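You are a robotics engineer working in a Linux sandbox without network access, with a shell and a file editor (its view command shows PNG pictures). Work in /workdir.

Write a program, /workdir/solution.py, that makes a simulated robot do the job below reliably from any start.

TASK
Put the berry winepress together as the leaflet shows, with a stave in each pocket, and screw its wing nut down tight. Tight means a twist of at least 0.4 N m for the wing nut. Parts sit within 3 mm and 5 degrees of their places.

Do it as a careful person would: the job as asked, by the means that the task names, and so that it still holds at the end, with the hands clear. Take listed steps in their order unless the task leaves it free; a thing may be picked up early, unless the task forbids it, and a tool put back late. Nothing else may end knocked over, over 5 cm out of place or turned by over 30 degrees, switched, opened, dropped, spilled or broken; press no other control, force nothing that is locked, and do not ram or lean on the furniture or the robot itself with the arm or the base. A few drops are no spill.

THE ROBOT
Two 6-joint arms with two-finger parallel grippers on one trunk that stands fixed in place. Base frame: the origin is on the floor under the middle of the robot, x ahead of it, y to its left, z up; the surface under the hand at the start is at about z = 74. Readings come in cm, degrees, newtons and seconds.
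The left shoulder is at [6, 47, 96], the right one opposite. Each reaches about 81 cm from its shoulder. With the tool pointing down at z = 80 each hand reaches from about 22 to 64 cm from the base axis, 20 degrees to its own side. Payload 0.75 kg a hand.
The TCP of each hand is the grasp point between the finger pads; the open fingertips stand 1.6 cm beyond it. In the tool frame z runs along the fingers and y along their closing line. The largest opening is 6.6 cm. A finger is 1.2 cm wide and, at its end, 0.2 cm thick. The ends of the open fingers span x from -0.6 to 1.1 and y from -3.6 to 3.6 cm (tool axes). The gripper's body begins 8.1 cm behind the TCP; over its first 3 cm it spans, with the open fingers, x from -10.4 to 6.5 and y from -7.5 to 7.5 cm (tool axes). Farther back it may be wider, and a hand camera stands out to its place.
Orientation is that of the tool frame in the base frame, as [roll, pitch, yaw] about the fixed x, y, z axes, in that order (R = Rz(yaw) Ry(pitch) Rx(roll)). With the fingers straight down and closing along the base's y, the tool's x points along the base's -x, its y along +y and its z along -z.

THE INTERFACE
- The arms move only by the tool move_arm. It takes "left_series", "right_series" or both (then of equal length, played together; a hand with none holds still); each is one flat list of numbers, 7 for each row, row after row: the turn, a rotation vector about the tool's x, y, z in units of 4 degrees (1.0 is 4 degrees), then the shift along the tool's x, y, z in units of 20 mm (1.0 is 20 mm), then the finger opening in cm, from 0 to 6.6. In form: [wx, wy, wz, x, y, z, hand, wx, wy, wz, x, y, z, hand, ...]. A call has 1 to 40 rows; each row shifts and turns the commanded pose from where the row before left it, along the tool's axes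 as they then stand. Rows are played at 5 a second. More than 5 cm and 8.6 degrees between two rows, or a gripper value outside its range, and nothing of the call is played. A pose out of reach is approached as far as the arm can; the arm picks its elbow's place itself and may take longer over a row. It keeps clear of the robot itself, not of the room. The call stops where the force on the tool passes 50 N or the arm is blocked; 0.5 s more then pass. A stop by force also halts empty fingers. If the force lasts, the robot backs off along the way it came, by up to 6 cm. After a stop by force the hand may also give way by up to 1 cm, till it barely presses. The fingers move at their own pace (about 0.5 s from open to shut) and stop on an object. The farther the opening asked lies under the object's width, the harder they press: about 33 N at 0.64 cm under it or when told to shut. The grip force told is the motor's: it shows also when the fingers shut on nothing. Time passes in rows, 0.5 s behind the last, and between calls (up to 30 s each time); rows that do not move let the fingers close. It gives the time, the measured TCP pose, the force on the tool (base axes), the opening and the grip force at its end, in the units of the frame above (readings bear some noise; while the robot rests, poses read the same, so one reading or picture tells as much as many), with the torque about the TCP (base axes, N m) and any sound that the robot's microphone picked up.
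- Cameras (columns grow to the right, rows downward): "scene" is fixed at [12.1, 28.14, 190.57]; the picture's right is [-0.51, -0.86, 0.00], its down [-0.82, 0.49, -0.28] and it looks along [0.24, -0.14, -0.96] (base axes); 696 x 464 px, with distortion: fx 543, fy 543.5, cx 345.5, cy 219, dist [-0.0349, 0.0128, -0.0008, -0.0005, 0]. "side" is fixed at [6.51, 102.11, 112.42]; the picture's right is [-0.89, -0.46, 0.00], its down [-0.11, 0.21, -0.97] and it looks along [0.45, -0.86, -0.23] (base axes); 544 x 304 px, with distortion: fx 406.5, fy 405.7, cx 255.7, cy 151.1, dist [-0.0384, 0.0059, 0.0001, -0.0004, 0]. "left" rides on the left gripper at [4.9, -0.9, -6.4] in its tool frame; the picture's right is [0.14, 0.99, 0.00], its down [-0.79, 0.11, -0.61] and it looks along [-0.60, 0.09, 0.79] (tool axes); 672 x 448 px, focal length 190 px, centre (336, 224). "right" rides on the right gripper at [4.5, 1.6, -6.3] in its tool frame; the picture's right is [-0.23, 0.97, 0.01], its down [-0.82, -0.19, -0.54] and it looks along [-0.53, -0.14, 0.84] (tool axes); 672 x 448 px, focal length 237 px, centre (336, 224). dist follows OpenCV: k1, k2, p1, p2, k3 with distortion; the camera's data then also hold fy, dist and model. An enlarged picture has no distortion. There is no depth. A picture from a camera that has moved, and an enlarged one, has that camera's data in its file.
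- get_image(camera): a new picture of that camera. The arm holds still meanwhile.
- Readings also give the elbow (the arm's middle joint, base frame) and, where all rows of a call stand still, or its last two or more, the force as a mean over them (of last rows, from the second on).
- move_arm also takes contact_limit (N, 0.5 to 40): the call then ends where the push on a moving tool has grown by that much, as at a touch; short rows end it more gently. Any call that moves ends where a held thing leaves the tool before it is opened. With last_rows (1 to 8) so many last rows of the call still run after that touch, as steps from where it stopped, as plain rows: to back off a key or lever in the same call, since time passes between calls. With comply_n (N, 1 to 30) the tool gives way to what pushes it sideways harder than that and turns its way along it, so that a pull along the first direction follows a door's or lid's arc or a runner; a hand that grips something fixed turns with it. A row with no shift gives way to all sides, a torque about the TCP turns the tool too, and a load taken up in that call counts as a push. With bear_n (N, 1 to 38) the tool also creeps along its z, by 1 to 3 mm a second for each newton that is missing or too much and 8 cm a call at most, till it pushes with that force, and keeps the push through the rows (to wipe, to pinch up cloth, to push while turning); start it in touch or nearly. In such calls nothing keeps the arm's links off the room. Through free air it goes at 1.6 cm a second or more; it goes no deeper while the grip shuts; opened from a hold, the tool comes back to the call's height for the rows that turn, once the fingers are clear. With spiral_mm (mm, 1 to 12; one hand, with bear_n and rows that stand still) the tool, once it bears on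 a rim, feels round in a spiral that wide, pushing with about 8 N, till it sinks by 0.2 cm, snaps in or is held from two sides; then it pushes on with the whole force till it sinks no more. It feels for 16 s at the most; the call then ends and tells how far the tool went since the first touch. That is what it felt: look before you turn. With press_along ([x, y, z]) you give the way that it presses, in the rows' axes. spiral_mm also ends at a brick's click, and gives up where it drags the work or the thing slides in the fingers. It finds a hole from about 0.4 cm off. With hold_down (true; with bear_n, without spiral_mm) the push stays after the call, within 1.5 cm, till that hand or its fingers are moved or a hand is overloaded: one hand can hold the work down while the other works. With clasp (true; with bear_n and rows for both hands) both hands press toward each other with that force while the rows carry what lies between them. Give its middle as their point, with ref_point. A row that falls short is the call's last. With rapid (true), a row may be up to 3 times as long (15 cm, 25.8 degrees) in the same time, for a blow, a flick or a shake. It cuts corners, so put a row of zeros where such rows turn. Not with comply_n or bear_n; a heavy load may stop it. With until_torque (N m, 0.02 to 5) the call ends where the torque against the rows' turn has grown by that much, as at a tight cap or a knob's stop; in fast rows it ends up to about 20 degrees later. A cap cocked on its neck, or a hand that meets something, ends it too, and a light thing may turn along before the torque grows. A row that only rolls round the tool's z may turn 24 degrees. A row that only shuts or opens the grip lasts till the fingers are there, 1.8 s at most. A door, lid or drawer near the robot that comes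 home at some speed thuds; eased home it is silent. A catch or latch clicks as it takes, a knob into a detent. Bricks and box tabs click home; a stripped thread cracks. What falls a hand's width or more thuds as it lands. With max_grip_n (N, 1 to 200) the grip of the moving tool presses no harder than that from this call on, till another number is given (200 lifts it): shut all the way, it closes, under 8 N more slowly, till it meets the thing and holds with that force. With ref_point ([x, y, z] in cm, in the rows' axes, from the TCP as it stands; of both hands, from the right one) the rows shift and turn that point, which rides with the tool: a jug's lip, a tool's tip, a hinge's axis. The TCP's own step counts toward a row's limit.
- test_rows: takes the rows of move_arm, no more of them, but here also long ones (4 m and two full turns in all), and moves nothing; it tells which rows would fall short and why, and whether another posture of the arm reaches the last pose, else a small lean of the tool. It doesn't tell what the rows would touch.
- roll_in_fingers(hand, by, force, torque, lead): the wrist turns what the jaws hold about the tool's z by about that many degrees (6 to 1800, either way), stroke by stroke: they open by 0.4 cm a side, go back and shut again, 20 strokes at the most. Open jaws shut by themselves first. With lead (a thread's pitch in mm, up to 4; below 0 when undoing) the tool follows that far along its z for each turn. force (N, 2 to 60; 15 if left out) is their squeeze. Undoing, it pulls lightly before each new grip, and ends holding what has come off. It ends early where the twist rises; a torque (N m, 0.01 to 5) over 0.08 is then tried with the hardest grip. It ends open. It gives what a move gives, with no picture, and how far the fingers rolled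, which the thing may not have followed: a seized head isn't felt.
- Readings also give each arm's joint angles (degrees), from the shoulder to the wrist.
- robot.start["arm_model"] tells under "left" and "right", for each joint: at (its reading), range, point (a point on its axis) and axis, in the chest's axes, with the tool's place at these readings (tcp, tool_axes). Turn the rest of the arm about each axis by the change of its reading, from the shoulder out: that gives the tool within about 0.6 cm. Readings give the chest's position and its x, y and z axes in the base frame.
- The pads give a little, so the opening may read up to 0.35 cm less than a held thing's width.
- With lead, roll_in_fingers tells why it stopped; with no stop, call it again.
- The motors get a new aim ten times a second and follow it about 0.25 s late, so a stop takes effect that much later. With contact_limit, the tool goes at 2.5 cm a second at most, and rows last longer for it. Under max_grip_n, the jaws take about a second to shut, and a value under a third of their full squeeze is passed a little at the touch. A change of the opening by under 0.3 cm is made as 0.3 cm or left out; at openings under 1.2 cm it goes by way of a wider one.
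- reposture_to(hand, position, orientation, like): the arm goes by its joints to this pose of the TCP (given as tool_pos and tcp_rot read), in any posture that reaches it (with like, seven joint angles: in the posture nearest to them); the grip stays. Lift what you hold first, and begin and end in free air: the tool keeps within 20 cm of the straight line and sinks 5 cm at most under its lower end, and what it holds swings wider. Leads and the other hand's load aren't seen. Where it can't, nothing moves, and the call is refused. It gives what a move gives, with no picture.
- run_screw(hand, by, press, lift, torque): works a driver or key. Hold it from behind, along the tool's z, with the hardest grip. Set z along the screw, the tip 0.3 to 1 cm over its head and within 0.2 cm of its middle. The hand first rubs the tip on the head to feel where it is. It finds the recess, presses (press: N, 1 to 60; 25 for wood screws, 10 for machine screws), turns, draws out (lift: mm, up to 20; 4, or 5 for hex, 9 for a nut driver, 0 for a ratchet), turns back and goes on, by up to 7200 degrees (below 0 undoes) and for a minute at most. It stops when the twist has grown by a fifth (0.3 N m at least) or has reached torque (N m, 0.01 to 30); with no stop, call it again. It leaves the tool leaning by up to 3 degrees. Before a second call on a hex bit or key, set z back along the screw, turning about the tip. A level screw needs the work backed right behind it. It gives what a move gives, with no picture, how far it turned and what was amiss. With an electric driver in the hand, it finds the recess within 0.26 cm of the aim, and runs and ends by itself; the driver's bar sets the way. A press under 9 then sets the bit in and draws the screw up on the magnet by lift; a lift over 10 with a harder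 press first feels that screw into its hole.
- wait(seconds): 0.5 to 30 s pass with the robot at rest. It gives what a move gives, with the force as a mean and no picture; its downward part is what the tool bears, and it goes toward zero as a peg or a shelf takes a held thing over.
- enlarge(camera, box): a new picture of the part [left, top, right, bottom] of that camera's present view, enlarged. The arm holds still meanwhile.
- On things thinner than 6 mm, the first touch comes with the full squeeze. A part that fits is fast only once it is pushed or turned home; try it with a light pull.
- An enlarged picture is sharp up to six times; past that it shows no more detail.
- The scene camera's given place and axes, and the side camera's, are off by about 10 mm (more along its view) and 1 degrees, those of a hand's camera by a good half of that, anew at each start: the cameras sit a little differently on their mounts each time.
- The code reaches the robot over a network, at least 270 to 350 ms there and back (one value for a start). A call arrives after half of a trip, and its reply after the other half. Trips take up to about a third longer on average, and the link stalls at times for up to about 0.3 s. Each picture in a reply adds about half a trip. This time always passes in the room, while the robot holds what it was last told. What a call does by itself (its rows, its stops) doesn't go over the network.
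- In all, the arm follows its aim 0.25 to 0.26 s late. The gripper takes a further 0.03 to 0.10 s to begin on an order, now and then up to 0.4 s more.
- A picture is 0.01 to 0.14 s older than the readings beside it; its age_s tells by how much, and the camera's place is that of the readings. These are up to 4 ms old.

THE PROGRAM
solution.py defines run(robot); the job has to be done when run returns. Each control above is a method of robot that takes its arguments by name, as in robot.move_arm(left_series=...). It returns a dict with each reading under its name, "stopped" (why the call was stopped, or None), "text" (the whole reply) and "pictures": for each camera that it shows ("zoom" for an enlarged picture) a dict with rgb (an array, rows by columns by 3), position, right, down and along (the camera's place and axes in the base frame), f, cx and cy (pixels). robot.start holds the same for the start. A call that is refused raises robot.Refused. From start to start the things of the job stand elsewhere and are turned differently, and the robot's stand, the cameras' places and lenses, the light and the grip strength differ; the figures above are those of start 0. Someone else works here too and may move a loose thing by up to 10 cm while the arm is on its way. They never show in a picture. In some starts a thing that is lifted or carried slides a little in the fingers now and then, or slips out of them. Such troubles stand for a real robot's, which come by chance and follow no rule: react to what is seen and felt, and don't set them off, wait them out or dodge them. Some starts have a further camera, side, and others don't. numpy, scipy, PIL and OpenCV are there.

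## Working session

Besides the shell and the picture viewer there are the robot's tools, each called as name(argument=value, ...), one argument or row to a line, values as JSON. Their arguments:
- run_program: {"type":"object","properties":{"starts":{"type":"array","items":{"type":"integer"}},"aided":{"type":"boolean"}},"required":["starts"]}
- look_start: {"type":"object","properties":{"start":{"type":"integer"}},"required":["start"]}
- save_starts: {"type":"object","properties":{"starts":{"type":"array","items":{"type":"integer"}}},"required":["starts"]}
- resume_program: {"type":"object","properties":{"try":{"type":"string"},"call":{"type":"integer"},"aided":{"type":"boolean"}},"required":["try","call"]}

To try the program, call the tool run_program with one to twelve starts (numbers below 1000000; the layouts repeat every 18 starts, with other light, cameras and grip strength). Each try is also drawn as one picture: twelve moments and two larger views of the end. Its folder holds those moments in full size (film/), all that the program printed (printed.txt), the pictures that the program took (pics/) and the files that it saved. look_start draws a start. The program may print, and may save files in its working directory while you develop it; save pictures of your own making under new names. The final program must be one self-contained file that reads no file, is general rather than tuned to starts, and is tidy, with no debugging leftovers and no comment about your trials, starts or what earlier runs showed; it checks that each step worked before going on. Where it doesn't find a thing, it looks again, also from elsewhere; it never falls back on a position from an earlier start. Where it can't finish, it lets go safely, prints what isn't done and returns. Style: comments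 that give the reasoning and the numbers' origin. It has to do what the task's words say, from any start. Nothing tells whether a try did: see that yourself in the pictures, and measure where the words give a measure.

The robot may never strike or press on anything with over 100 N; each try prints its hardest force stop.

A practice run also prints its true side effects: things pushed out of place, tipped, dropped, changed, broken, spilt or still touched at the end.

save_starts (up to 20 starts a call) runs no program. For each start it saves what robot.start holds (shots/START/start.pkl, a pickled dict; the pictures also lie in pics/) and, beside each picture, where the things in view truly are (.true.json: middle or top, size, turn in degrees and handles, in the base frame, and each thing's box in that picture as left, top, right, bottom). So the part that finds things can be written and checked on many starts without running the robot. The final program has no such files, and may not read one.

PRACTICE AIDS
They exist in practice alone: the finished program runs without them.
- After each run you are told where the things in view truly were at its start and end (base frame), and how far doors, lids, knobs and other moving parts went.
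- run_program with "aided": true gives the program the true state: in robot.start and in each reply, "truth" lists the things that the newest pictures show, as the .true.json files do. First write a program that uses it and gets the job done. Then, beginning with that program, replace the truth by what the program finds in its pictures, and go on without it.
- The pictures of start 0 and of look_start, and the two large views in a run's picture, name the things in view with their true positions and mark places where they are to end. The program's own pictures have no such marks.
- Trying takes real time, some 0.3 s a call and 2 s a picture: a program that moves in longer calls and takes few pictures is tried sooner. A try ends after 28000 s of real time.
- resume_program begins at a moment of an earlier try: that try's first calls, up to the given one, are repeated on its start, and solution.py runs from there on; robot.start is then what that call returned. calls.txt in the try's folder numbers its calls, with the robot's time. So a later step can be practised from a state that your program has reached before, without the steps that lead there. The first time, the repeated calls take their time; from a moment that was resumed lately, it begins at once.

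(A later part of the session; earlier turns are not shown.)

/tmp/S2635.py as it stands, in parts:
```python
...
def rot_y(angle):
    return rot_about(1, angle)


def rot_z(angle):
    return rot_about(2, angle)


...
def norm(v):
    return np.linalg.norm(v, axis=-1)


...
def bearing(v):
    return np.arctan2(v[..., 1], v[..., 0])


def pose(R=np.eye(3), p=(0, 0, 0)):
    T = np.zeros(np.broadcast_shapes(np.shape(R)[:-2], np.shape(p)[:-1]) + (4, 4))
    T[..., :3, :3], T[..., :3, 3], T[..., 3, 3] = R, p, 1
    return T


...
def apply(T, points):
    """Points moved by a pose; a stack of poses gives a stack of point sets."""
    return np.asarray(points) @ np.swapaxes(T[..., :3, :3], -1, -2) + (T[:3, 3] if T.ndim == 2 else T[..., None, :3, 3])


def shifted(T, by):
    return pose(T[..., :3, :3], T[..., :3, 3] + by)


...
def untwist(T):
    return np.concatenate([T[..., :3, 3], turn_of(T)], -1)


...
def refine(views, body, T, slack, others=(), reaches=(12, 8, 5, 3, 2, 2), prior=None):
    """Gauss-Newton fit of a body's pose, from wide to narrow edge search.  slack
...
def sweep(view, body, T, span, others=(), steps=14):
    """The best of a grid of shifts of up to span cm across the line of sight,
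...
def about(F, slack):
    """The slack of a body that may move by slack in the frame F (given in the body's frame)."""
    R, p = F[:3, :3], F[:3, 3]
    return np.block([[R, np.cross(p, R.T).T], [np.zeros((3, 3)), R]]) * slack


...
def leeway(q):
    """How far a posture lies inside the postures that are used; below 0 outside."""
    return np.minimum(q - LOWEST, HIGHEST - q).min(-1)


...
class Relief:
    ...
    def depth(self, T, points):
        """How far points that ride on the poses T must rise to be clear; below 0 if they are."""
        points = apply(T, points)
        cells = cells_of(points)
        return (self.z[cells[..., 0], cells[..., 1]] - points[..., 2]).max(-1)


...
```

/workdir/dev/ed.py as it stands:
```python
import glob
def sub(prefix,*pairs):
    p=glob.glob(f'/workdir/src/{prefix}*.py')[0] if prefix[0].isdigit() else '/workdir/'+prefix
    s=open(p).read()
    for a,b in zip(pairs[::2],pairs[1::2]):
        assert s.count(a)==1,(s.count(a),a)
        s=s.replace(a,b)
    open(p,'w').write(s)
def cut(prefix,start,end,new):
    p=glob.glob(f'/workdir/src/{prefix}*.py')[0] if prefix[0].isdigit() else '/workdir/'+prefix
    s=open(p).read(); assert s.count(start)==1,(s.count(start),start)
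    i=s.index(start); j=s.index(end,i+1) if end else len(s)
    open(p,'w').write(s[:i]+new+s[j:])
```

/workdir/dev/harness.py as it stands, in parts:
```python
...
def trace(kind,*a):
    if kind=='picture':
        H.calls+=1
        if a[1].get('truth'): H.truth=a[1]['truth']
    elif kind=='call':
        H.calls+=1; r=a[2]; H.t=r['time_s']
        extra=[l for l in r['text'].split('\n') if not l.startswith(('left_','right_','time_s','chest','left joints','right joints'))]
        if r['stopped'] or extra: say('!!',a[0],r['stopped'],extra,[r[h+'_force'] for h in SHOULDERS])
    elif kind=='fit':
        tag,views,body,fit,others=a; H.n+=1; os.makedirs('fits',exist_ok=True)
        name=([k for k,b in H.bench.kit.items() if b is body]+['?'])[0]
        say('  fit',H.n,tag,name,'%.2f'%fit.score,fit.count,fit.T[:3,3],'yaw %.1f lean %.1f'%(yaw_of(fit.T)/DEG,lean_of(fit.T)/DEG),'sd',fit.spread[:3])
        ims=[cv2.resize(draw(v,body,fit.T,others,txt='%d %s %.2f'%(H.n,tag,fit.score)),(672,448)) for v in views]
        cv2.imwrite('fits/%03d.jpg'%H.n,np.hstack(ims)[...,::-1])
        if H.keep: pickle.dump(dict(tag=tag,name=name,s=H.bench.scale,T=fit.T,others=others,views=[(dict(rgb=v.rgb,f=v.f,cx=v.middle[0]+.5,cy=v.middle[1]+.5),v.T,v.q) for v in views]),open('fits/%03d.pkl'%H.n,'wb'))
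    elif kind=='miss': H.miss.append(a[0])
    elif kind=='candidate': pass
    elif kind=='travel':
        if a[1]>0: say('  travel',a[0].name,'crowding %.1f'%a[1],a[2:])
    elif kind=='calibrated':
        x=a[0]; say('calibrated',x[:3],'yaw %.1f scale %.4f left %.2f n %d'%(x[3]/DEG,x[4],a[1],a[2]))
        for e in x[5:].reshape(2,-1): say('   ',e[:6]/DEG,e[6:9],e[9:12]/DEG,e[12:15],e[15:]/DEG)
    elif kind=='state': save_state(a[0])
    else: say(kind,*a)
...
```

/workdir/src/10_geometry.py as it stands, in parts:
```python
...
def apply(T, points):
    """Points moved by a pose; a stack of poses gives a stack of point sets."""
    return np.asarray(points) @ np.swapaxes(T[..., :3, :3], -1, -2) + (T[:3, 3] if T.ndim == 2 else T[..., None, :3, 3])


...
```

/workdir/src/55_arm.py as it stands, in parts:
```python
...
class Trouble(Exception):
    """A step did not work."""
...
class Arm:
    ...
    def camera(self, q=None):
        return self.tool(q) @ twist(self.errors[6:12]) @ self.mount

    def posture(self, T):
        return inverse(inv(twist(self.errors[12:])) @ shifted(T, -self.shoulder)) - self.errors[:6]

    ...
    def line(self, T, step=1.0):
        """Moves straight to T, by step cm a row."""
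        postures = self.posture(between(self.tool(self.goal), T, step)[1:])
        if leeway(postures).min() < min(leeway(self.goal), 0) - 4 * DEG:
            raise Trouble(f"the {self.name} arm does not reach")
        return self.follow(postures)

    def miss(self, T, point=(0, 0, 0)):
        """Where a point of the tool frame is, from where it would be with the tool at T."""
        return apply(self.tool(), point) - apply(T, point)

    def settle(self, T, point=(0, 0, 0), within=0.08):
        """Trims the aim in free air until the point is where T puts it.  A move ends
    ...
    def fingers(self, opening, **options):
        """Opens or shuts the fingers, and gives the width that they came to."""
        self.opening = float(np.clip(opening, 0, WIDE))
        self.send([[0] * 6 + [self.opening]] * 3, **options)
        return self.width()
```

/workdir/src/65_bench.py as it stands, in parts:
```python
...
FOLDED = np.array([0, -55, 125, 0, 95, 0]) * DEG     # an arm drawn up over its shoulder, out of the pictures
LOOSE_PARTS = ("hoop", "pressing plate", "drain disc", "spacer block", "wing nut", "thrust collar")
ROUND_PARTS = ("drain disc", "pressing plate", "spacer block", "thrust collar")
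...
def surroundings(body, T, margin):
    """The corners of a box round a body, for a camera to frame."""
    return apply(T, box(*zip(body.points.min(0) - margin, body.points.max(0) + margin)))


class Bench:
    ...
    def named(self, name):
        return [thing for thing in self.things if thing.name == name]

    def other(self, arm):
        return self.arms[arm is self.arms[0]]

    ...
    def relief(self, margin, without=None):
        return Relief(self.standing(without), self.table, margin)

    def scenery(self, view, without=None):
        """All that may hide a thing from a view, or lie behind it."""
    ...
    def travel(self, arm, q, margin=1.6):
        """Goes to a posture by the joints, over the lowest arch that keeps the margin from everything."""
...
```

```bash
cd /workdir; cat > src/70_plans.py <<'E'
# --------------------------------------------------------------------------
# Plans: which hand takes a part, and how.  An upright hand reaches only 60 cm,
# less than most of the work lies away, so the hands mostly lean.
# --------------------------------------------------------------------------

PAD = np.array([0.25, 0.0, 0.85])      # the middle of the fingers' last 1.5 cm, where they pinch


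class Grasp:
    """A pinch over the point (x, y) of a part, with the fingertips down to the
    height z.  The hand points toward heading, tilt from the vertical, with its
    camera below it or, rolled, above.  T is the tool's pose in the part's frame."""

    def __init__(self, place, heading, tilt, rolled, width, gap, cost):
        R = rot_z(heading) @ rot_y(np.pi - tilt) @ rot_z(np.pi * rolled)
        lowest = ((box((-0.6, 0.9), [0], [TIP]) - PAD) @ R[2]).min()
        self.T = pose(R, place - lowest * UP) @ pose(p=-PAD)
        self.width, self.opening = width, min(width + 2 * gap, WIDE)
        self.release = min(width + 0.5, self.opening)
        # From above the hand, the camera sees less of what the fingers hold.
        self.cost = cost + ((tilt - 25 * DEG) / (30 * DEG)) ** 2 + rolled * (0.5 + tilt / (12 * DEG))
        trace("grasp", self, (round(heading / DEG), round(tilt / DEG), rolled, round(width, 1)))


def grasps_for(name, s):
    """Each kind of pinch is: where, the hand's headings, the width, the room beside each finger, a cost."""
    kinds = {
        "drain disc": [((0, 0, 0.5), [0], 2.6, 0.8, 0)],
        "pressing plate": [((0, 0, 2.2), [0], 3.6, 0.8, 0)],
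        "spacer block": [((0, 0, 1.0), [0], 5.2, 0.8, 0)],
        "thrust collar": [((0, 0, 0.24), [0], 3.2, 0.8, 0)],
        "wing nut": [((0, 0, 0.7), [0], 3.0, 0.8, 0)],
        "hoop": [((0, 5.8, 1.9), [0, 180], 0.5, 0.7, 0)],
        "stave": [((0, 0, 6.3), [0], STAVE_THICKNESS, 0.6, 0), ((0, 0, 6.7), [90], STAVE_WIDTH, 0.28, 1)],
    }[name]
    return [Grasp(s * np.array(place), heading * DEG, tilt * DEG, rolled, s * width, gap, cost)
            for place, headings, width, gap, cost in kinds
            for heading, tilt, rolled in product(headings, (0, 12, 24, 33, 41, 48, 54), (0, 1))]


def likenesses(name, T):
    """The poses in which a part looks the same as at T."""
    count = 24 if name in ROUND_PARTS else 2
    return T @ pose(rot_z(np.arange(count) * 2 * np.pi / count))


def strain(q):
    """A cost that grows toward the limits of the postures.  Near the straight elbow
    there is no reach left for corrections, so that limit counts from farther off."""
    room = np.minimum(q - LOWEST, HIGHEST - q) / DEG
    cost = (np.exp(-np.maximum(room, 0) / [10, 4, 18, 15, 15, 8]) * [2, 2, 6, 2, 3, 2]).sum(-1)
    return np.where((room > [3, 1, 5, 5, 3, 4]).all(-1), cost + (q[..., 3] / 2) ** 2, np.inf)


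class Access:
    """What it costs each arm, with each grasp, to serve a part at the best of some
    poses.  The hand has to reach lift cm above them too.  When putting down, it may
    let go up to fall cm early where the fingers have no room."""

    def __init__(self, arms, reliefs, grasps, poses, lift, fall=None):
        costs, falls = np.zeros((2, len(arms), len(grasps), len(poses)))
        tools = poses @ np.array([grasp.T for grasp in grasps])[:, None]
        for a, arm in enumerate(arms):
            costs[a] = np.maximum(strain(arm.posture(tools)), strain(arm.posture(shifted(tools, lift * UP))))
            for g, grasp in enumerate(grasps):
                k = np.flatnonzero(np.isfinite(costs[a, g]))
                points = arm.hand.points(grasp.opening if fall is None else grasp.release)
                tight, roomy = (relief.depth(tools[g, k], points) + 0.1 for relief in reliefs)
                falls[a, g, k] = np.clip(roomy, 0, fall or 0)
                costs[a, g, k] += np.where(tight > (fall or 0), np.inf, 1.5 * (roomy > (fall or 0)) + falls[a, g, k])
        best = costs.argmin(-1)
        self.cost, self.pose = costs.min(-1), poses[best]
        self.fall = np.take_along_axis(falls, best[..., None], -1)[..., 0]


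class Move:
    """The cheapest way to carry a part from one access to another in a single grasp."""

    def __init__(self, arms, grasps, source, target):
        costs = source.cost + target.cost + [grasp.cost for grasp in grasps]
        best = np.unravel_index(costs.argmin(), costs.shape)
        self.cost, self.arm, self.grasp = costs[best], arms[best[0]], grasps[best[1]]
        self.source, self.target, self.fall = source.pose[best], target.pose[best], target.fall[best]
E
cat > src/80_skills.py <<'E'
# --------------------------------------------------------------------------
# Skills: taking a part, seeing how it sits in the fingers, putting it in.
# --------------------------------------------------------------------------


class Seat:
    """Where a part is to go: its pose there, the height above that at which it first
    meets its counterpart, the height from which it comes straight down, and the
    greatest height from which it may be left to slide home."""

    def __init__(self, T, entry, lift, fall):
        self.T, self.entry, self.lift, self.fall = T, entry, lift, fall


class Fitter:
    def __init__(self, bench):
        self.bench = bench

    def seat(self, name, pocket=0):
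        s, base = self.bench.scale, self.bench.base.T
        if name == "stave":
            T = base @ pose(rot_z((18 + 36 * pocket) * DEG)) @ pose(rot_z(90 * DEG), (s * POCKET_RADIUS, 0, s * POCKET_FLOOR))
            return Seat(T, s * (DECK - POCKET_FLOOR), s * STAVE_LENGTH + 2, 1.0)
        if name == "hoop":
            return Seat(shifted(base, s * (POCKET_FLOOR + STAVE_LENGTH - 1.3) * UP), 1.3 * s, 8, 0.3)
        height = {"drain disc": 0, "pressing plate": 1.8, "spacer block": 5.4, "thrust collar": 8.0, "wing nut": 9.2}[name]
        entry = s * (SPINDLE_TOP - DECK - height)
        return Seat(shifted(base, s * (DECK + height) * UP), entry, entry + 2, 2.0)

    def reliefs(self, without=None):
        return [self.bench.relief(margin, without) for margin in (0.1, 0.4)]

    def plan(self, thing, seat):
        arms, grasps = self.bench.arms, grasps_for(thing.name, self.bench.scale)
        source = Access(arms, self.reliefs(), grasps, likenesses(thing.name, thing.T), 10 if thing.name == "stave" else 6)
        poses = likenesses("drain disc" if thing.name == "wing nut" else thing.name, seat.T)
        return Move(arms, grasps, source, Access(arms, self.reliefs(thing), grasps, poses, seat.lift, seat.fall))

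    def watch(self, arm):
        """Parks an arm out of the other's reach, with its camera on the press."""
        place = arm.shoulder * [1, 0.9, 1] + [24, 0, 10]
        sight = apply(self.bench.base.T, 12 * UP) - place
        tilt = np.arctan2(norm(sight[:2]), -sight[2]) - 5 * DEG
        q = arm.posture(pose(rot_z(bearing(sight)) @ rot_y(np.pi - tilt), place))
        if norm(q - arm.goal) > 0.05:
            self.bench.travel(arm, q, 3)
            arm.fingers(WIDE)

    def rise(self, arm):
        """Lifts the hand straight up until it and its load are clear of everything."""
        T, points = arm.tool(arm.goal), arm.hand.points(arm.width())
        if arm.load is not None:
            points = np.vstack([points, apply(arm.hold, arm.load.body.points)])
        heights = np.arange(0, max(self.bench.relief(1.6).depth(T, points), 0) + 2.5, 0.5)
        reachable = np.logical_and.accumulate(leeway(arm.posture(shifted(T, heights[:, None] * UP))) > -3 * DEG)
        arm.line(shifted(T, heights[reachable].max(initial=0) * UP))

    def take(self, thing, move):
        bench, arm, grasp = self.bench, move.arm, move.grasp
        self.watch(bench.other(arm))
        thing.T, arm.opening = move.source, WIDE
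        T = thing.T @ grasp.T
        height = max(bench.relief(1.6).depth(T, arm.hand.points(WIDE)) + 2, 4)
        bench.travel(arm, arm.posture(shifted(T, height * UP)))
        view = arm.view(surroundings(thing.body, thing.T, 1.5))
        others = bench.scenery(view, thing)
        lean = 0.02 if thing.name == "stave" else 0.004
        slack = [0.6, 0.6, 0.15, lean, lean, 0 if thing.name in ROUND_PARTS else 0.06]
        fit = refine([view], thing.body, sweep(view, thing.body, thing.T, 1.0, others)[1], slack, others, prior=thing.T)
        trace("fit", "take", [view], thing.body, fit, others)
        trace("  moved by", untwist(inv(thing.T) @ fit.T))
        if fit.score < 0.35:
            raise Trouble(f"the {thing.name} is not where it was")
        thing.T = fit.T
        T = thing.T @ grasp.T
        arm.opening = grasp.opening
        arm.line(shifted(T, 2.2 * UP))
        arm.settle(shifted(T, 2.2 * UP), PAD, 0.12)
        arm.line(T, 0.5)
        arm.settle(T, PAD, 0.12)
        width = arm.fingers(0)
        trace("  gripped", width, grasp.width, arm.miss(T, PAD))
        if not -0.45 < width - grasp.width < 0.3:
            raise Trouble(f"the fingers missed the {thing.name}")
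        hold = inv(arm.tool()) @ thing.T
        arm.load, arm.hold = thing, shifted(hold, -apply(hold @ grasp.T, PAD) * [0, 1, 0])
        arm.line(shifted(T, 2 * UP), 0.4)
        self.rise(arm)

    def inspect_hold(self, arm):
        """Measures how the load sits in the fingers, with the cameras of both hands."""
        bench, thing, tool = self.bench, arm.load, arm.tool()
        T = tool @ arm.hold
        views = [camera.view(surroundings(thing.body, T, 1.5)) for camera in (arm, bench.other(arm))]
        others = bench.scenery(views[0], thing)
        slack = about(inv(arm.hold) @ pose(p=PAD), [0.4, 0.1, 0.4, 0.04, 0.1, 0.04])
        for used in (views[:1], views[1:], views):
            fit = refine(used, thing.body, T, slack, others, (24, 16, 12, 8, 5, 3, 2, 2))
            trace("  slid", untwist(pose(p=-PAD) @ inv(tool) @ fit.T @ inv(arm.hold) @ pose(p=PAD)) / [1, 1, 1, DEG, DEG, DEG], round(fit.score, 2))
        trace("fit", "hold", views, thing.body, fit, others)
        if fit.score < 0.3:
            raise Trouble(f"the {thing.name} is not seen in the fingers")
        arm.hold = inv(tool) @ fit.T

    def put(self, move, seat):
        bench, arm, thing = self.bench, move.arm, move.arm.load

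        def tool_at(height):
            return shifted(move.target, height * UP) @ inv(arm.hold)

        bench.travel(arm, arm.posture(tool_at(seat.lift)))
        self.inspect_hold(arm)
        foot = arm.hold[:3, 3]
        arm.line(tool_at(seat.lift - 0.8))
        arm.settle(tool_at(seat.lift - 0.8), foot, 0.15)
        arm.line(tool_at(seat.entry + 0.4), 0.6)
        arm.settle(tool_at(seat.entry + 0.4), foot)
        for height in (seat.entry - 0.7, move.fall):
            arm.line(tool_at(height), 0.3)
            trace("  down", round(height, 2), arm.miss(tool_at(height), foot), arm.link.reading[arm.name + "_force"])
        self.inspect_hold(arm)
        arm.fingers(move.grasp.release)
        arm.load, thing.T = None, move.target
        self.rise(arm)
        arm.fingers(WIDE)
        views = [camera.view(surroundings(thing.body, thing.T, 1.5)) for camera in (arm, bench.other(arm))]
        others = bench.scenery(views[0], thing)
        fit = refine(views, thing.body, thing.T, [0.2, 0.2, 0.5, 0.04, 0.04, 0.04], others, (24, 16, 12, 8, 5, 3, 2, 2))
        trace("fit", "check", views, thing.body, fit, others)
        trace("  sits", untwist(inv(thing.T) @ fit.T) / [1, 1, 1, DEG, DEG, DEG])
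E
cd dev; python - <<'E'
from ed import *
sub('dev/harness.py',"    elif kind=='candidate': pass","    elif kind=='candidate': pass\n    elif kind=='grasp': a[0].tag=a[1]")
E
cat > t_plan.py <<'E'
from harness import *
for run,n in (('012_start1',71),('012_start11',78)):
    job,b,_,_=pickle.load(open(f'/workdir/runs/{run}/states/{n}.pkl','rb')); F=Fitter(b); print(len(b.arms[0].hand.shut))
    for t in b.things:
        if t.name in LOOSE_PARTS and t.T is not None:
            t0=time.time(); m=F.plan(t,F.seat(t.name)); print(t.name,'%.1f'%m.cost,m.arm.name,m.grasp.tag,m.fall,'%.1fs'%(time.time()-t0))
    G=grasps_for('stave',b.scale); R=F.reliefs(); t0=time.time()
    S=[Access(b.arms,R,G,likenesses('stave',t.T),10) for t in b.named('stave')]
    P=[Access(b.arms,R,G,likenesses('stave',F.seat('stave',k).T),10,1.) for k in range(10)]
    for s in S: print(' '.join('%4.1f%s%s%2d%s'%(m.cost,m.arm.name[0],'FE'[m.grasp.tag[0]>0],m.grasp.tag[1],' r'[m.grasp.tag[2]]) if m.cost<99 else '    -    ' for m in [Move(b.arms,G,s,p) for p in P]))
    print(time.time()-t0)
E
python t_plan.py
```

```text
2942
hoop 6.0 left (0, 54, 0, np.float64(0.5)) 0.0 0.2s
pressing plate 2.0 right (0, 33, 0, np.float64(3.5)) 0.0 0.1s
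drain disc 5.6 left (0, 48, 0, np.float64(2.5)) 0.0 0.1s
spacer block 1.9 right (0, 33, 0, np.float64(5.0)) 0.0 0.1s
wing nut 1.8 right (0, 33, 0, np.float64(2.9)) 0.0 0.0s
thrust collar 1.6 right (0, 33, 0, np.float64(3.1)) 0.0 0.1s
 5.7rE41   5.5rE33   6.0rE41   3.6rF33   3.0rF24   3.4rF33   4.3rE24   3.1rF24   3.1rF24   3.7rF33 
 5.6rE33   5.3rE33   5.7rF41   3.6rF24   3.0rF24   3.4rF24   4.0rE24   3.1rF24   3.1rF24   3.8rF33 
 5.6rE33   5.3rE33   5.9rE41   3.8rF24   3.1rF24   3.6rF24   4.0rE24   3.2rF24   3.3rF24   4.1rF33 
 5.5rE41   5.4rE33   5.7rE41   2.6rF24   2.0rF24   2.4rF24   3.9rF24   2.1rF24   2.1rF24   3.9rF24 
 5.1rE41   5.1rE33   5.4rE41   4.4rF24   3.8rF24   3.9rE24   4.0rE24   3.9rF24   3.9rF24   4.9rF33 
    -         -      4.3rF48   3.6rF33   3.6rF33   2.8rF41   4.4rF41   2.8rF41   3.8rF33   3.1rF41 
    -         -      4.8rF48   5.8rF41   5.3rF48   3.8rF48   5.4rF48   4.0rF48   6.6rF41   4.5rF48 
    -         -     11.2lF54r  7.5lE41   7.8lE48   9.8lF54r 11.3lF54r     -         -         -    
    -      5.8lF48   6.6lF54   7.7lE41   8.7lE48   4.9lF54   6.4lF54      -         -         -    
    -      5.8lF48   6.5lF54   7.7lE41   9.2lE41   4.9lF54   6.3lF54      -         -         -    
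0.1835930347442627
2938
pressing plate 2.9 left (0, 41, 0, np.float64(3.5)) 0.0 0.2s
drain disc 6.4 right (0, 48, 0, np.float64(2.5)) 0.0 0.0s
spacer block 2.6 left (0, 41, 0, np.float64(5.0)) 0.0 0.1s
wing nut 6.3 right (0, 48, 0, np.float64(2.9)) 0.0 0.0s
thrust collar 4.2 right (0, 48, 0, np.float64(3.1)) 0.0 0.1s
    -         -         -      6.0rF54   4.0rF48      -         -         -      4.2rF48      -    
    -         -         -      5.9rF54   3.9rF48      -         -         -      4.2rF48      -    
    -         -         -     10.6rF54r  8.3rF48r  9.7rE48      -     11.0rE54   8.7rF48r     -    
    -         -         -         -      8.4rF48   8.7rE54   8.2rE41  10.0rE54   8.7rF48      -    
    -         -      7.1lF54      -         -      6.9lF54   7.5rE41   8.7lF54      -         -    
    -      4.2lF33   2.9lF33   5.2lE33   5.2lE33   3.1lF33   3.5lF33      -      6.9rF48   8.4lE48 
    -      4.2lF33   2.9lF33   5.6lE33   5.6lE33   3.1lF33   3.5lF33      -      8.8lE54   8.9lE48 
    -      4.2lF33   2.9lF33   6.2lE33   6.1lE24   3.1lF33   3.5lF33   9.7lF54r  9.5lE54   9.5lE48 
    -      3.0lF41   2.3lF41   6.9lE24   6.5lE24   2.4lF41   3.0lF41   5.0lF54  10.5lE54  10.3lE48 
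    -      2.9lF41   2.3lF41   7.3lE24   6.9lE24   2.4lF41   3.0lF41   4.9lF54  11.9lE48  11.4lE48 
0.15590429306030273
```

```bash
cd /workdir && ls && wc -l src/* dev/*.py
```

```text
__pycache__
build.py
dev
mont.py
pics
runs
shots
show.py
solution.py
src
start0
  103 src/10_geometry.py
  140 src/20_solids.py
  112 src/30_parts.py
  161 src/40_vision.py
   77 src/45_search.py
   60 src/50_kinematics.py
  198 src/55_arm.py
   48 src/60_world.py
  202 src/65_bench.py
   83 src/70_plans.py
  130 src/80_skills.py
   71 dev/dv.py
   13 dev/ed.py
   51 dev/harness.py
   69 dev/k0.py
   41 dev/m_base.py
   16 dev/m_base2.py
   40 dev/m_cal.py
   43 dev/m_err.py
   27 dev/m_fric.py
   46 dev/m_parts.py
   56 dev/m_parts2.py
    8 dev/t_leaf.py
   11 dev/t_plan.py
   21 dev/t_search.py
 1827 total
```

```bash
cd /workdir && cat src/10_geometry.py src/20_solids.py src/30_parts.py
```

```text
from itertools import product

import cv2
import numpy as np
from scipy.optimize import least_squares
from scipy.spatial import ConvexHull
from scipy.spatial.transform import Rotation

# --------------------------------------------------------------------------
# Geometry.  Lengths are in cm, angles in radians, poses are 4 x 4 matrices.
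# Most helpers take stacks of their arguments as well.
# --------------------------------------------------------------------------

DEG = np.pi / 180
UP = np.array([0.0, 0.0, 1.0])


def rot_about(axis, angle):
    i, j = (axis + 1) % 3, (axis + 2) % 3
    R = np.zeros(np.shape(angle) + (3, 3))
    R[..., axis, axis] = 1
    R[..., i, i] = R[..., j, j] = np.cos(angle)
    R[..., j, i], R[..., i, j] = np.sin(angle), -np.sin(angle)
    return R


def rot_x(angle):
    return rot_about(0, angle)


def rot_y(angle):
    return rot_about(1, angle)


def rot_z(angle):
    return rot_about(2, angle)


def rot_of(vector):
    return cv2.Rodrigues(np.array(vector, float))[0]


def turn_of(R):
    return Rotation.from_matrix(R[..., :3, :3]).as_rotvec()


def norm(v):
    return np.linalg.norm(v, axis=-1)


def unit(v):
    return v / np.maximum(norm(v), 1e-12)[..., None]


def wrap(a, period=2 * np.pi):
    return (a + period / 2) % period - period / 2


def bearing(v):
    return np.arctan2(v[..., 1], v[..., 0])


def pose(R=np.eye(3), p=(0, 0, 0)):
    T = np.zeros(np.broadcast_shapes(np.shape(R)[:-2], np.shape(p)[:-1]) + (4, 4))
    T[..., :3, :3], T[..., :3, 3], T[..., 3, 3] = R, p, 1
    return T


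def inv(T):
    return np.linalg.inv(T)


def apply(T, points):
    """Points moved by a pose; a stack of poses gives a stack of point sets."""
    return np.asarray(points) @ np.swapaxes(T[..., :3, :3], -1, -2) + (T[:3, 3] if T.ndim == 2 else T[..., None, :3, 3])


def shifted(T, by):
    return pose(T[..., :3, :3], T[..., :3, 3] + by)


def twist(x):
    """The pose for a shift x[:3] and a rotation vector x[3:6]."""
    return pose(rot_of(x[3:6]), x[:3])


def untwist(T):
    return np.concatenate([T[..., :3, 3], turn_of(T)], -1)


def between(A, B, step):
    """Poses on the straight way from A to B, step cm or 4 * step degrees apart at most."""
    x = untwist(inv(A) @ B)
    n = int(max(norm(x[:3]), norm(x[3:]) / (4 * DEG)) / step) + 1
    return np.array([A @ twist(x * k / n) for k in range(n + 1)])


def yaw_of(T):
    return np.arctan2(T[1, 0] - T[0, 1], T[0, 0] + T[1, 1])


def lean_of(T):
    return np.arccos(np.clip(T[..., 2, 2], -1, 1))
# --------------------------------------------------------------------------
# Solids: enough of a ray caster to tell which edges of a part a camera sees,
# and which colours lie on their two sides.
# --------------------------------------------------------------------------

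EDGE_STEP = 0.25    # cm between the points that stand for an edge


class Block:
    """A convex solid, given by its corners."""

    def __init__(self, corners, colour):
        self.corners, self.colour = np.array(corners, float), colour
        hull = ConvexHull(self.corners)
        faces = []
        for plane in hull.equations:
            if not any(plane[:3] @ other[:3] > 0.9999 for other in faces):
                faces.append(plane)
        self.planes = np.array(faces)
        on = np.abs(self.corners @ self.planes[:, :3].T + self.planes[:, 3]) < 1e-3
        shared = np.triu(on.astype(int) @ on.T, 1)      # an edge's ends share two faces
        lines = [line_points(self.corners[i], self.corners[j]) for i, j in np.argwhere(shared >= 2)]
        self.points, self.tangents = (np.vstack(x) for x in zip(*lines))

    def edges(self, eye):
        return self.points, self.tangents

    def cast(self, eye, rays):
        """Distance (in ray lengths), normal and colour where each ray enters."""
        height = self.planes[:, :3] @ eye + self.planes[:, 3]
        slope = rays @ self.planes[:, :3].T
        t = -height / np.where(np.abs(slope) < 1e-12, 1e-12, slope)
        entries = np.where(slope < 0, t, -np.inf)
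        enter = entries.max(1)
        hit = (enter > 0) & (enter < np.where(slope < 0, np.inf, t).min(1))
        return np.where(hit, enter, np.inf), self.planes[entries.argmax(1), :3], np.tile(self.colour, (len(t), 1))


class Turned:
    """A solid of revolution about z.  Its profile is a list of (radius, height,
    colour of the face that follows) that runs outward along the top and down
    the outside."""

    def __init__(self, profile):
        self.rz = np.array([p[:2] for p in profile], float)
        self.colours = np.array([p[2] for p in profile[:-1]], float)
        step = np.diff(self.rz, axis=0)
        self.normals = unit(np.c_[-step[:, 1], step[:, 0]])
        points, tangents = [], []
        for r, z in self.rz[:-1]:
            if r > 0:
                a = np.linspace(0, 2 * np.pi, int(np.clip(2 * np.pi * r / EDGE_STEP, 36, 120)), endpoint=False)
                points.append(np.c_[r * np.cos(a), r * np.sin(a), z + 0 * a])
                tangents.append(np.c_[-np.sin(a), np.cos(a), 0 * a])
        self.points, self.tangents = np.vstack(points), np.vstack(tangents)

    def edges(self, eye):
        """The circles, and the two outlines of each outer wall as seen from the eye."""
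        lines = [(self.points, self.tangents)]
        distance = norm(eye[:2])
        for (r, top), (_, foot), normal in zip(self.rz, self.rz[1:], self.normals):
            if normal[0] > 0.999 and distance > r:
                for side in (-1, 1):
                    x, y, _ = rot_z(bearing(eye) + side * np.arccos(r / distance)) @ [r, 0, 0]
                    lines.append(line_points(np.array([x, y, top]), np.array([x, y, foot])))
        return tuple(np.vstack(x) for x in zip(*lines))

    def cast(self, eye, rays):
        """Distance (in ray lengths), normal and colour where each ray enters."""
        # A face is the cone n_r * r + n_z * z = c; squared, that is a quadratic in t.
        n_r, n_z = self.normals.T
        rest = (self.normals * self.rz[:-1]).sum(1) - n_z * eye[2]
        rise = rays[:, 2:] * n_z
        a = (rays[:, :2] ** 2).sum(1)[:, None] * n_r ** 2 - rise ** 2
        b = (rays[:, :2] @ eye[:2])[:, None] * n_r ** 2 + rest * rise
        square = b * b - a * ((eye[:2] @ eye[:2]) * n_r ** 2 - rest ** 2)
        root = np.sqrt(np.maximum(square, 0))
        t = np.stack([-b - root, -b + root]) / np.where(np.abs(a) < 1e-12, 1e-12, a)
        x, y, z = (eye[k] + t * rays[:, k:k + 1] for k in range(3))
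        dr, dz = np.hypot(x, y) - self.rz[:-1, 0], z - self.rz[:-1, 1]
        along = dr * n_z - dz * n_r
        hit = (t > 0) & (np.abs(dr * n_r + dz * n_z) < 1e-4) & (along >= 0) & (along <= norm(np.diff(self.rz, axis=0)))
        t = np.where(hit, t, np.inf).min(0)
        face, t = t.argmin(1), t.min(1)
        outward = unit(eye[:2] + np.where(np.isfinite(t), t, 0)[:, None] * rays[:, :2])
        return t, np.c_[outward * n_r[face, None], n_z[face]], self.colours[face]


class Body:
    """A rigid thing made of solids."""

    def __init__(self, *solids):
        self.solids = solids
        self.points = np.vstack([s.points for s in solids])
        self.centre, self.radius = ball_around(self.points)
        self.balls = [ball_around(s.points) for s in solids]

    def edges(self, eye):
        return tuple(np.vstack(x) for x in zip(*(s.edges(eye) for s in self.solids)))


def line_points(a, b):
    n = max(int(norm(b - a) / EDGE_STEP + 0.37), 1)
    return a + np.outer((np.arange(n) + 0.5) / n, b - a), np.tile(unit(b - a), (n, 1))


def skin(corners, spacing):
    """Points about spacing cm apart on the faces of a convex solid."""
    points = []
    for a, b, c in corners[ConvexHull(corners).simplices]:
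        n = int(2 * max(norm(b - a), norm(c - a)) / spacing) + 1
        i, j = np.triu_indices(n + 1)
        points.append(a + np.outer(i / n, b - a) + np.outer(1 - j / n, c - a))
    points = np.vstack(points)
    points = points[np.argsort(-norm(points - corners.mean(0)))]        # of near ones, keep the outermost
    return np.vstack([corners, points[np.unique((points / spacing).round(), axis=0, return_index=True)[1]]])


def ball_around(points):
    centre = (points.min(0) + points.max(0)) / 2
    return centre, norm(points - centre).max() + EDGE_STEP


def cast(things, eye, rays):
    """Distance (in ray lengths) and colour of what rays meet among (body, pose)
    pairs.  The room is lit from above, so an upright face has about 60 % of a
    level one's brightness; a ray that meets nothing ends on the table."""
    nearest, colours = np.full(len(rays), np.inf), np.tile(np.array(GREEN, float), (len(rays), 1))
    for body, T in things:
        origin, local = apply(inv(T), eye), rays @ T[:3, :3]
        directions = unit(local)
        for solid, (centre, radius) in zip(body.solids, body.balls):
            to = centre - origin
            near = np.flatnonzero(to @ to - (directions @ to) ** 2 < radius ** 2)
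            if len(near):
                t, normal, colour = solid.cast(origin, local[near])
                first = t < nearest[near]
                nearest[near[first]] = t[first]
                colours[near[first]] = colour[first] * (0.6 + 0.4 * normal[first] @ T[2, :3])[:, None]
    return nearest, colours
# --------------------------------------------------------------------------
# The parts, measured in close-up pictures.  A kit's sizes all differ from
# these by one common factor, which is measured anew on its base.  Each part's
# origin is the middle of its underside.
# --------------------------------------------------------------------------

GREEN, RED, DARK_RED = (82, 102, 80), (135, 45, 52), (63, 18, 23)
PALE, BROWN, BRASS = (205, 157, 94), (133, 85, 54), (135, 99, 42)
GREY, STEEL, BLACK = (145, 140, 128), (185, 180, 175), (50, 49, 46)

POCKET_RADIUS, POCKET_FLOOR, DECK, SPINDLE_TOP = 5.0, 3.86, 5.62, 16.45
STAVE_WIDTH, STAVE_THICKNESS, STAVE_LENGTH = 2.4, 0.9, 8.0
SLOT_PITCH, SLOT_FLOOR, RACK_TOP = 4.0, 0.8, 2.4


def box(xs, ys, zs):
    return np.array([(x, y, z) for x in xs for y in ys for z in zs], float)


def polygon(sides, apothem, z, turn=0.0):
    a = turn + (np.arange(sides) + 0.5) * 2 * np.pi / sides
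    return np.c_[np.cos(a), np.sin(a), 0 * a] * apothem / np.cos(np.pi / sides) + z * UP


def bored(s, colour, *corners):
    """A turned part: its profile from the top of the bore round to the bore's foot."""
    shaded = tuple(0.6 * c for c in colour)
    colours = [colour] * (len(corners) - 1) + [shaded, shaded]
    return Turned([(s * r, s * z, c) for (r, z), c in zip(corners + corners[:1], colours)])


def base_body(s):
    def block(corners, colour, turn=0.0):
        return Block(s * np.array(corners) @ rot_z(turn).T, colour)

    def turned(*profile):
        return Turned([(s * r, s * z, c) for r, z, c in profile])

    floor, lip, half = POCKET_FLOOR, DECK - 0.23, np.tan(18 * DEG)
    tray = turned((0, floor, DARK_RED), (7.57, floor, DARK_RED), (7.57, 4.6, RED), (7.96, 4.6, RED),
                  (8.09, 4.47, RED), (8.09, 3.45, RED), (0, 3.44, RED))
    spindle = turned((0, SPINDLE_TOP, GREY), (0.45, SPINDLE_TOP, GREY), (0.68, SPINDLE_TOP - 0.31, STEEL),
                     (0.68, 7.58, (180, 90, 100)), (0.68, DECK, RED))       # its smooth foot mirrors the deck
    deck = block(np.vstack([polygon(10, a, z, 18 * DEG) for a, z in ((4.33, DECK), (4.52, lip), (4.52, floor))]), RED)
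    wall = [(r, side * r * half, z) for side in (-1, 1)
            for r, z in ((5.48, floor), (5.48, lip), (5.67, DECK), (6.0, DECK), (6.0, floor))]
    divider = [corner for r, z in ((4.03, floor), (4.03, lip), (4.42, DECK))
               for corner in ((r, 0, z), (5.655, (5.655 - r) * half, z), (5.655, (r - 5.655) * half, z))]
    solids = [tray, spindle, deck]
    for turn in np.arange(10) * 36 * DEG:
        solids += [block(wall, RED, turn + 18 * DEG), block(divider, RED, turn)]
    for turn in np.arange(3) * 120 * DEG:
        leg = np.vstack([box((8.3, 9.1), (-0.89, 0.89), [0.41]), box((5.77, 6.57), (-0.89, 0.89), [3.44])])
        bolt = np.vstack([polygon(6, 0.53, z) for z in (0.41, 0.91)]) + [9.79, 0, 0]
        solids += [block(box((8.4, 10.58), (-1.29, 1.29), (0, 0.41)), RED, turn), block(leg, RED, turn),
                   block(bolt, GREY, turn)]
    return Body(*solids)


def stave_body(s):
    w, t = STAVE_WIDTH / 2, STAVE_THICKNESS / 2
    ends = box((0.15 - w, w - 0.15), (-t, t), (0, STAVE_LENGTH))
    return Body(Block(s * np.vstack([ends, box((-w, w), (-t, t), (0.25, STAVE_LENGTH - 0.25))]), (230, 180, 108)))


def rack_body(s):
    return Body(Block(s * box((-10.4, 10.4), (-3, 3), (0, RACK_TOP)), BROWN))


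def slot_poses(s):
    return pose(p=s * np.array([(k * SLOT_PITCH, 0, SLOT_FLOOR) for k in range(-2, 3)]))


def full_rack_body(s):
    stave = stave_body(s).solids[0]
    return Body(*rack_body(s).solids, *(Block(apply(T, stave.corners), stave.colour) for T in slot_poses(s)))


def leaflet_body(s, share=1.0):
    """The folded card, or a lower share of it.  Its origin is the middle of its front edge."""
    profile = share * np.array([(0, 0), (15.5, 24.5), (21, 0)])
    return Body(Block([(s * x, s * y, s * z) for x, z in profile for y in (-21, 21)], (290, 280, 265)))


def hoop_body(s):
    """A cap for the staves' tops, with its two lugs on the y axis."""
    side = (90, 108, 87)    # bright metal that mirrors the table
    ring = ((4.63, 1.6, GREY), (6.05, 1.6, GREY), (6.15, 1.5, side), (6.15, 0, side), (5.7, 0, side),
            (5.7, 1.3, side), (4.63, 1.3, side), (4.63, 1.6, side))
    lugs = [Block(s * box((-1.35, 1.35), (5.55 * e, 6.05 * e), (1.6, 3.6)), BLACK) for e in (-1, 1)]
    return Body(Turned([(s * r, s * z, c) for r, z, c in ring]), *lugs)


def nut_body(s):
    """The wing nut, with its wings on the x axis."""
    wing = ((1.3, 0.53), (1.3, 2.22), (3.4, 3.42), (4.2, 3.21), (4.2, 2.41), (3.77, 1.82))
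    wings = [Block([(s * e * x, s * y, s * z) for x, z in wing for y in (-0.4, 0.4)], RED) for e in (-1, 1)]
    return Body(bored(s, RED, (0.75, 2.42), (1.29, 2.42), (1.5, 2.21), (1.5, 0), (0.75, 0)), *wings)


def kit_bodies(s):
    return {
        "base": base_body(s), "rack": rack_body(s), "stave": stave_body(s), "hoop": hoop_body(s),
        "wing nut": nut_body(s), "full rack": full_rack_body(s), "leaflet": leaflet_body(s),
        "drain disc": Body(bored(s, GREY, (0.76, 1.8), (1.3, 1.8), (1.3, 0.27), (4.19, 0.27), (4.19, 0), (0.76, 0))),
        "pressing plate": Body(bored(s, PALE, (0.76, 3.6), (1.8, 3.6), (1.8, 1.4), (4.2, 1.4), (4.3, 1.3),
                                     (4.3, 0.15), (4.15, 0), (0.76, 0))),
        "spacer block": Body(bored(s, BROWN, (0.76, 2.4), (0.96, 2.6), (2.45, 2.6), (2.6, 2.45), (2.6, 0.15),
                                   (2.45, 0), (0.96, 0), (0.76, 0.2))),
        "thrust collar": Body(bored(s, BRASS, (0.76, 1.03), (0.93, 1.2), (1.5, 1.2), (1.6, 1.1), (1.6, 0.1),
                                    (1.5, 0), (0.93, 0), (0.76, 0.17))),
    }
```

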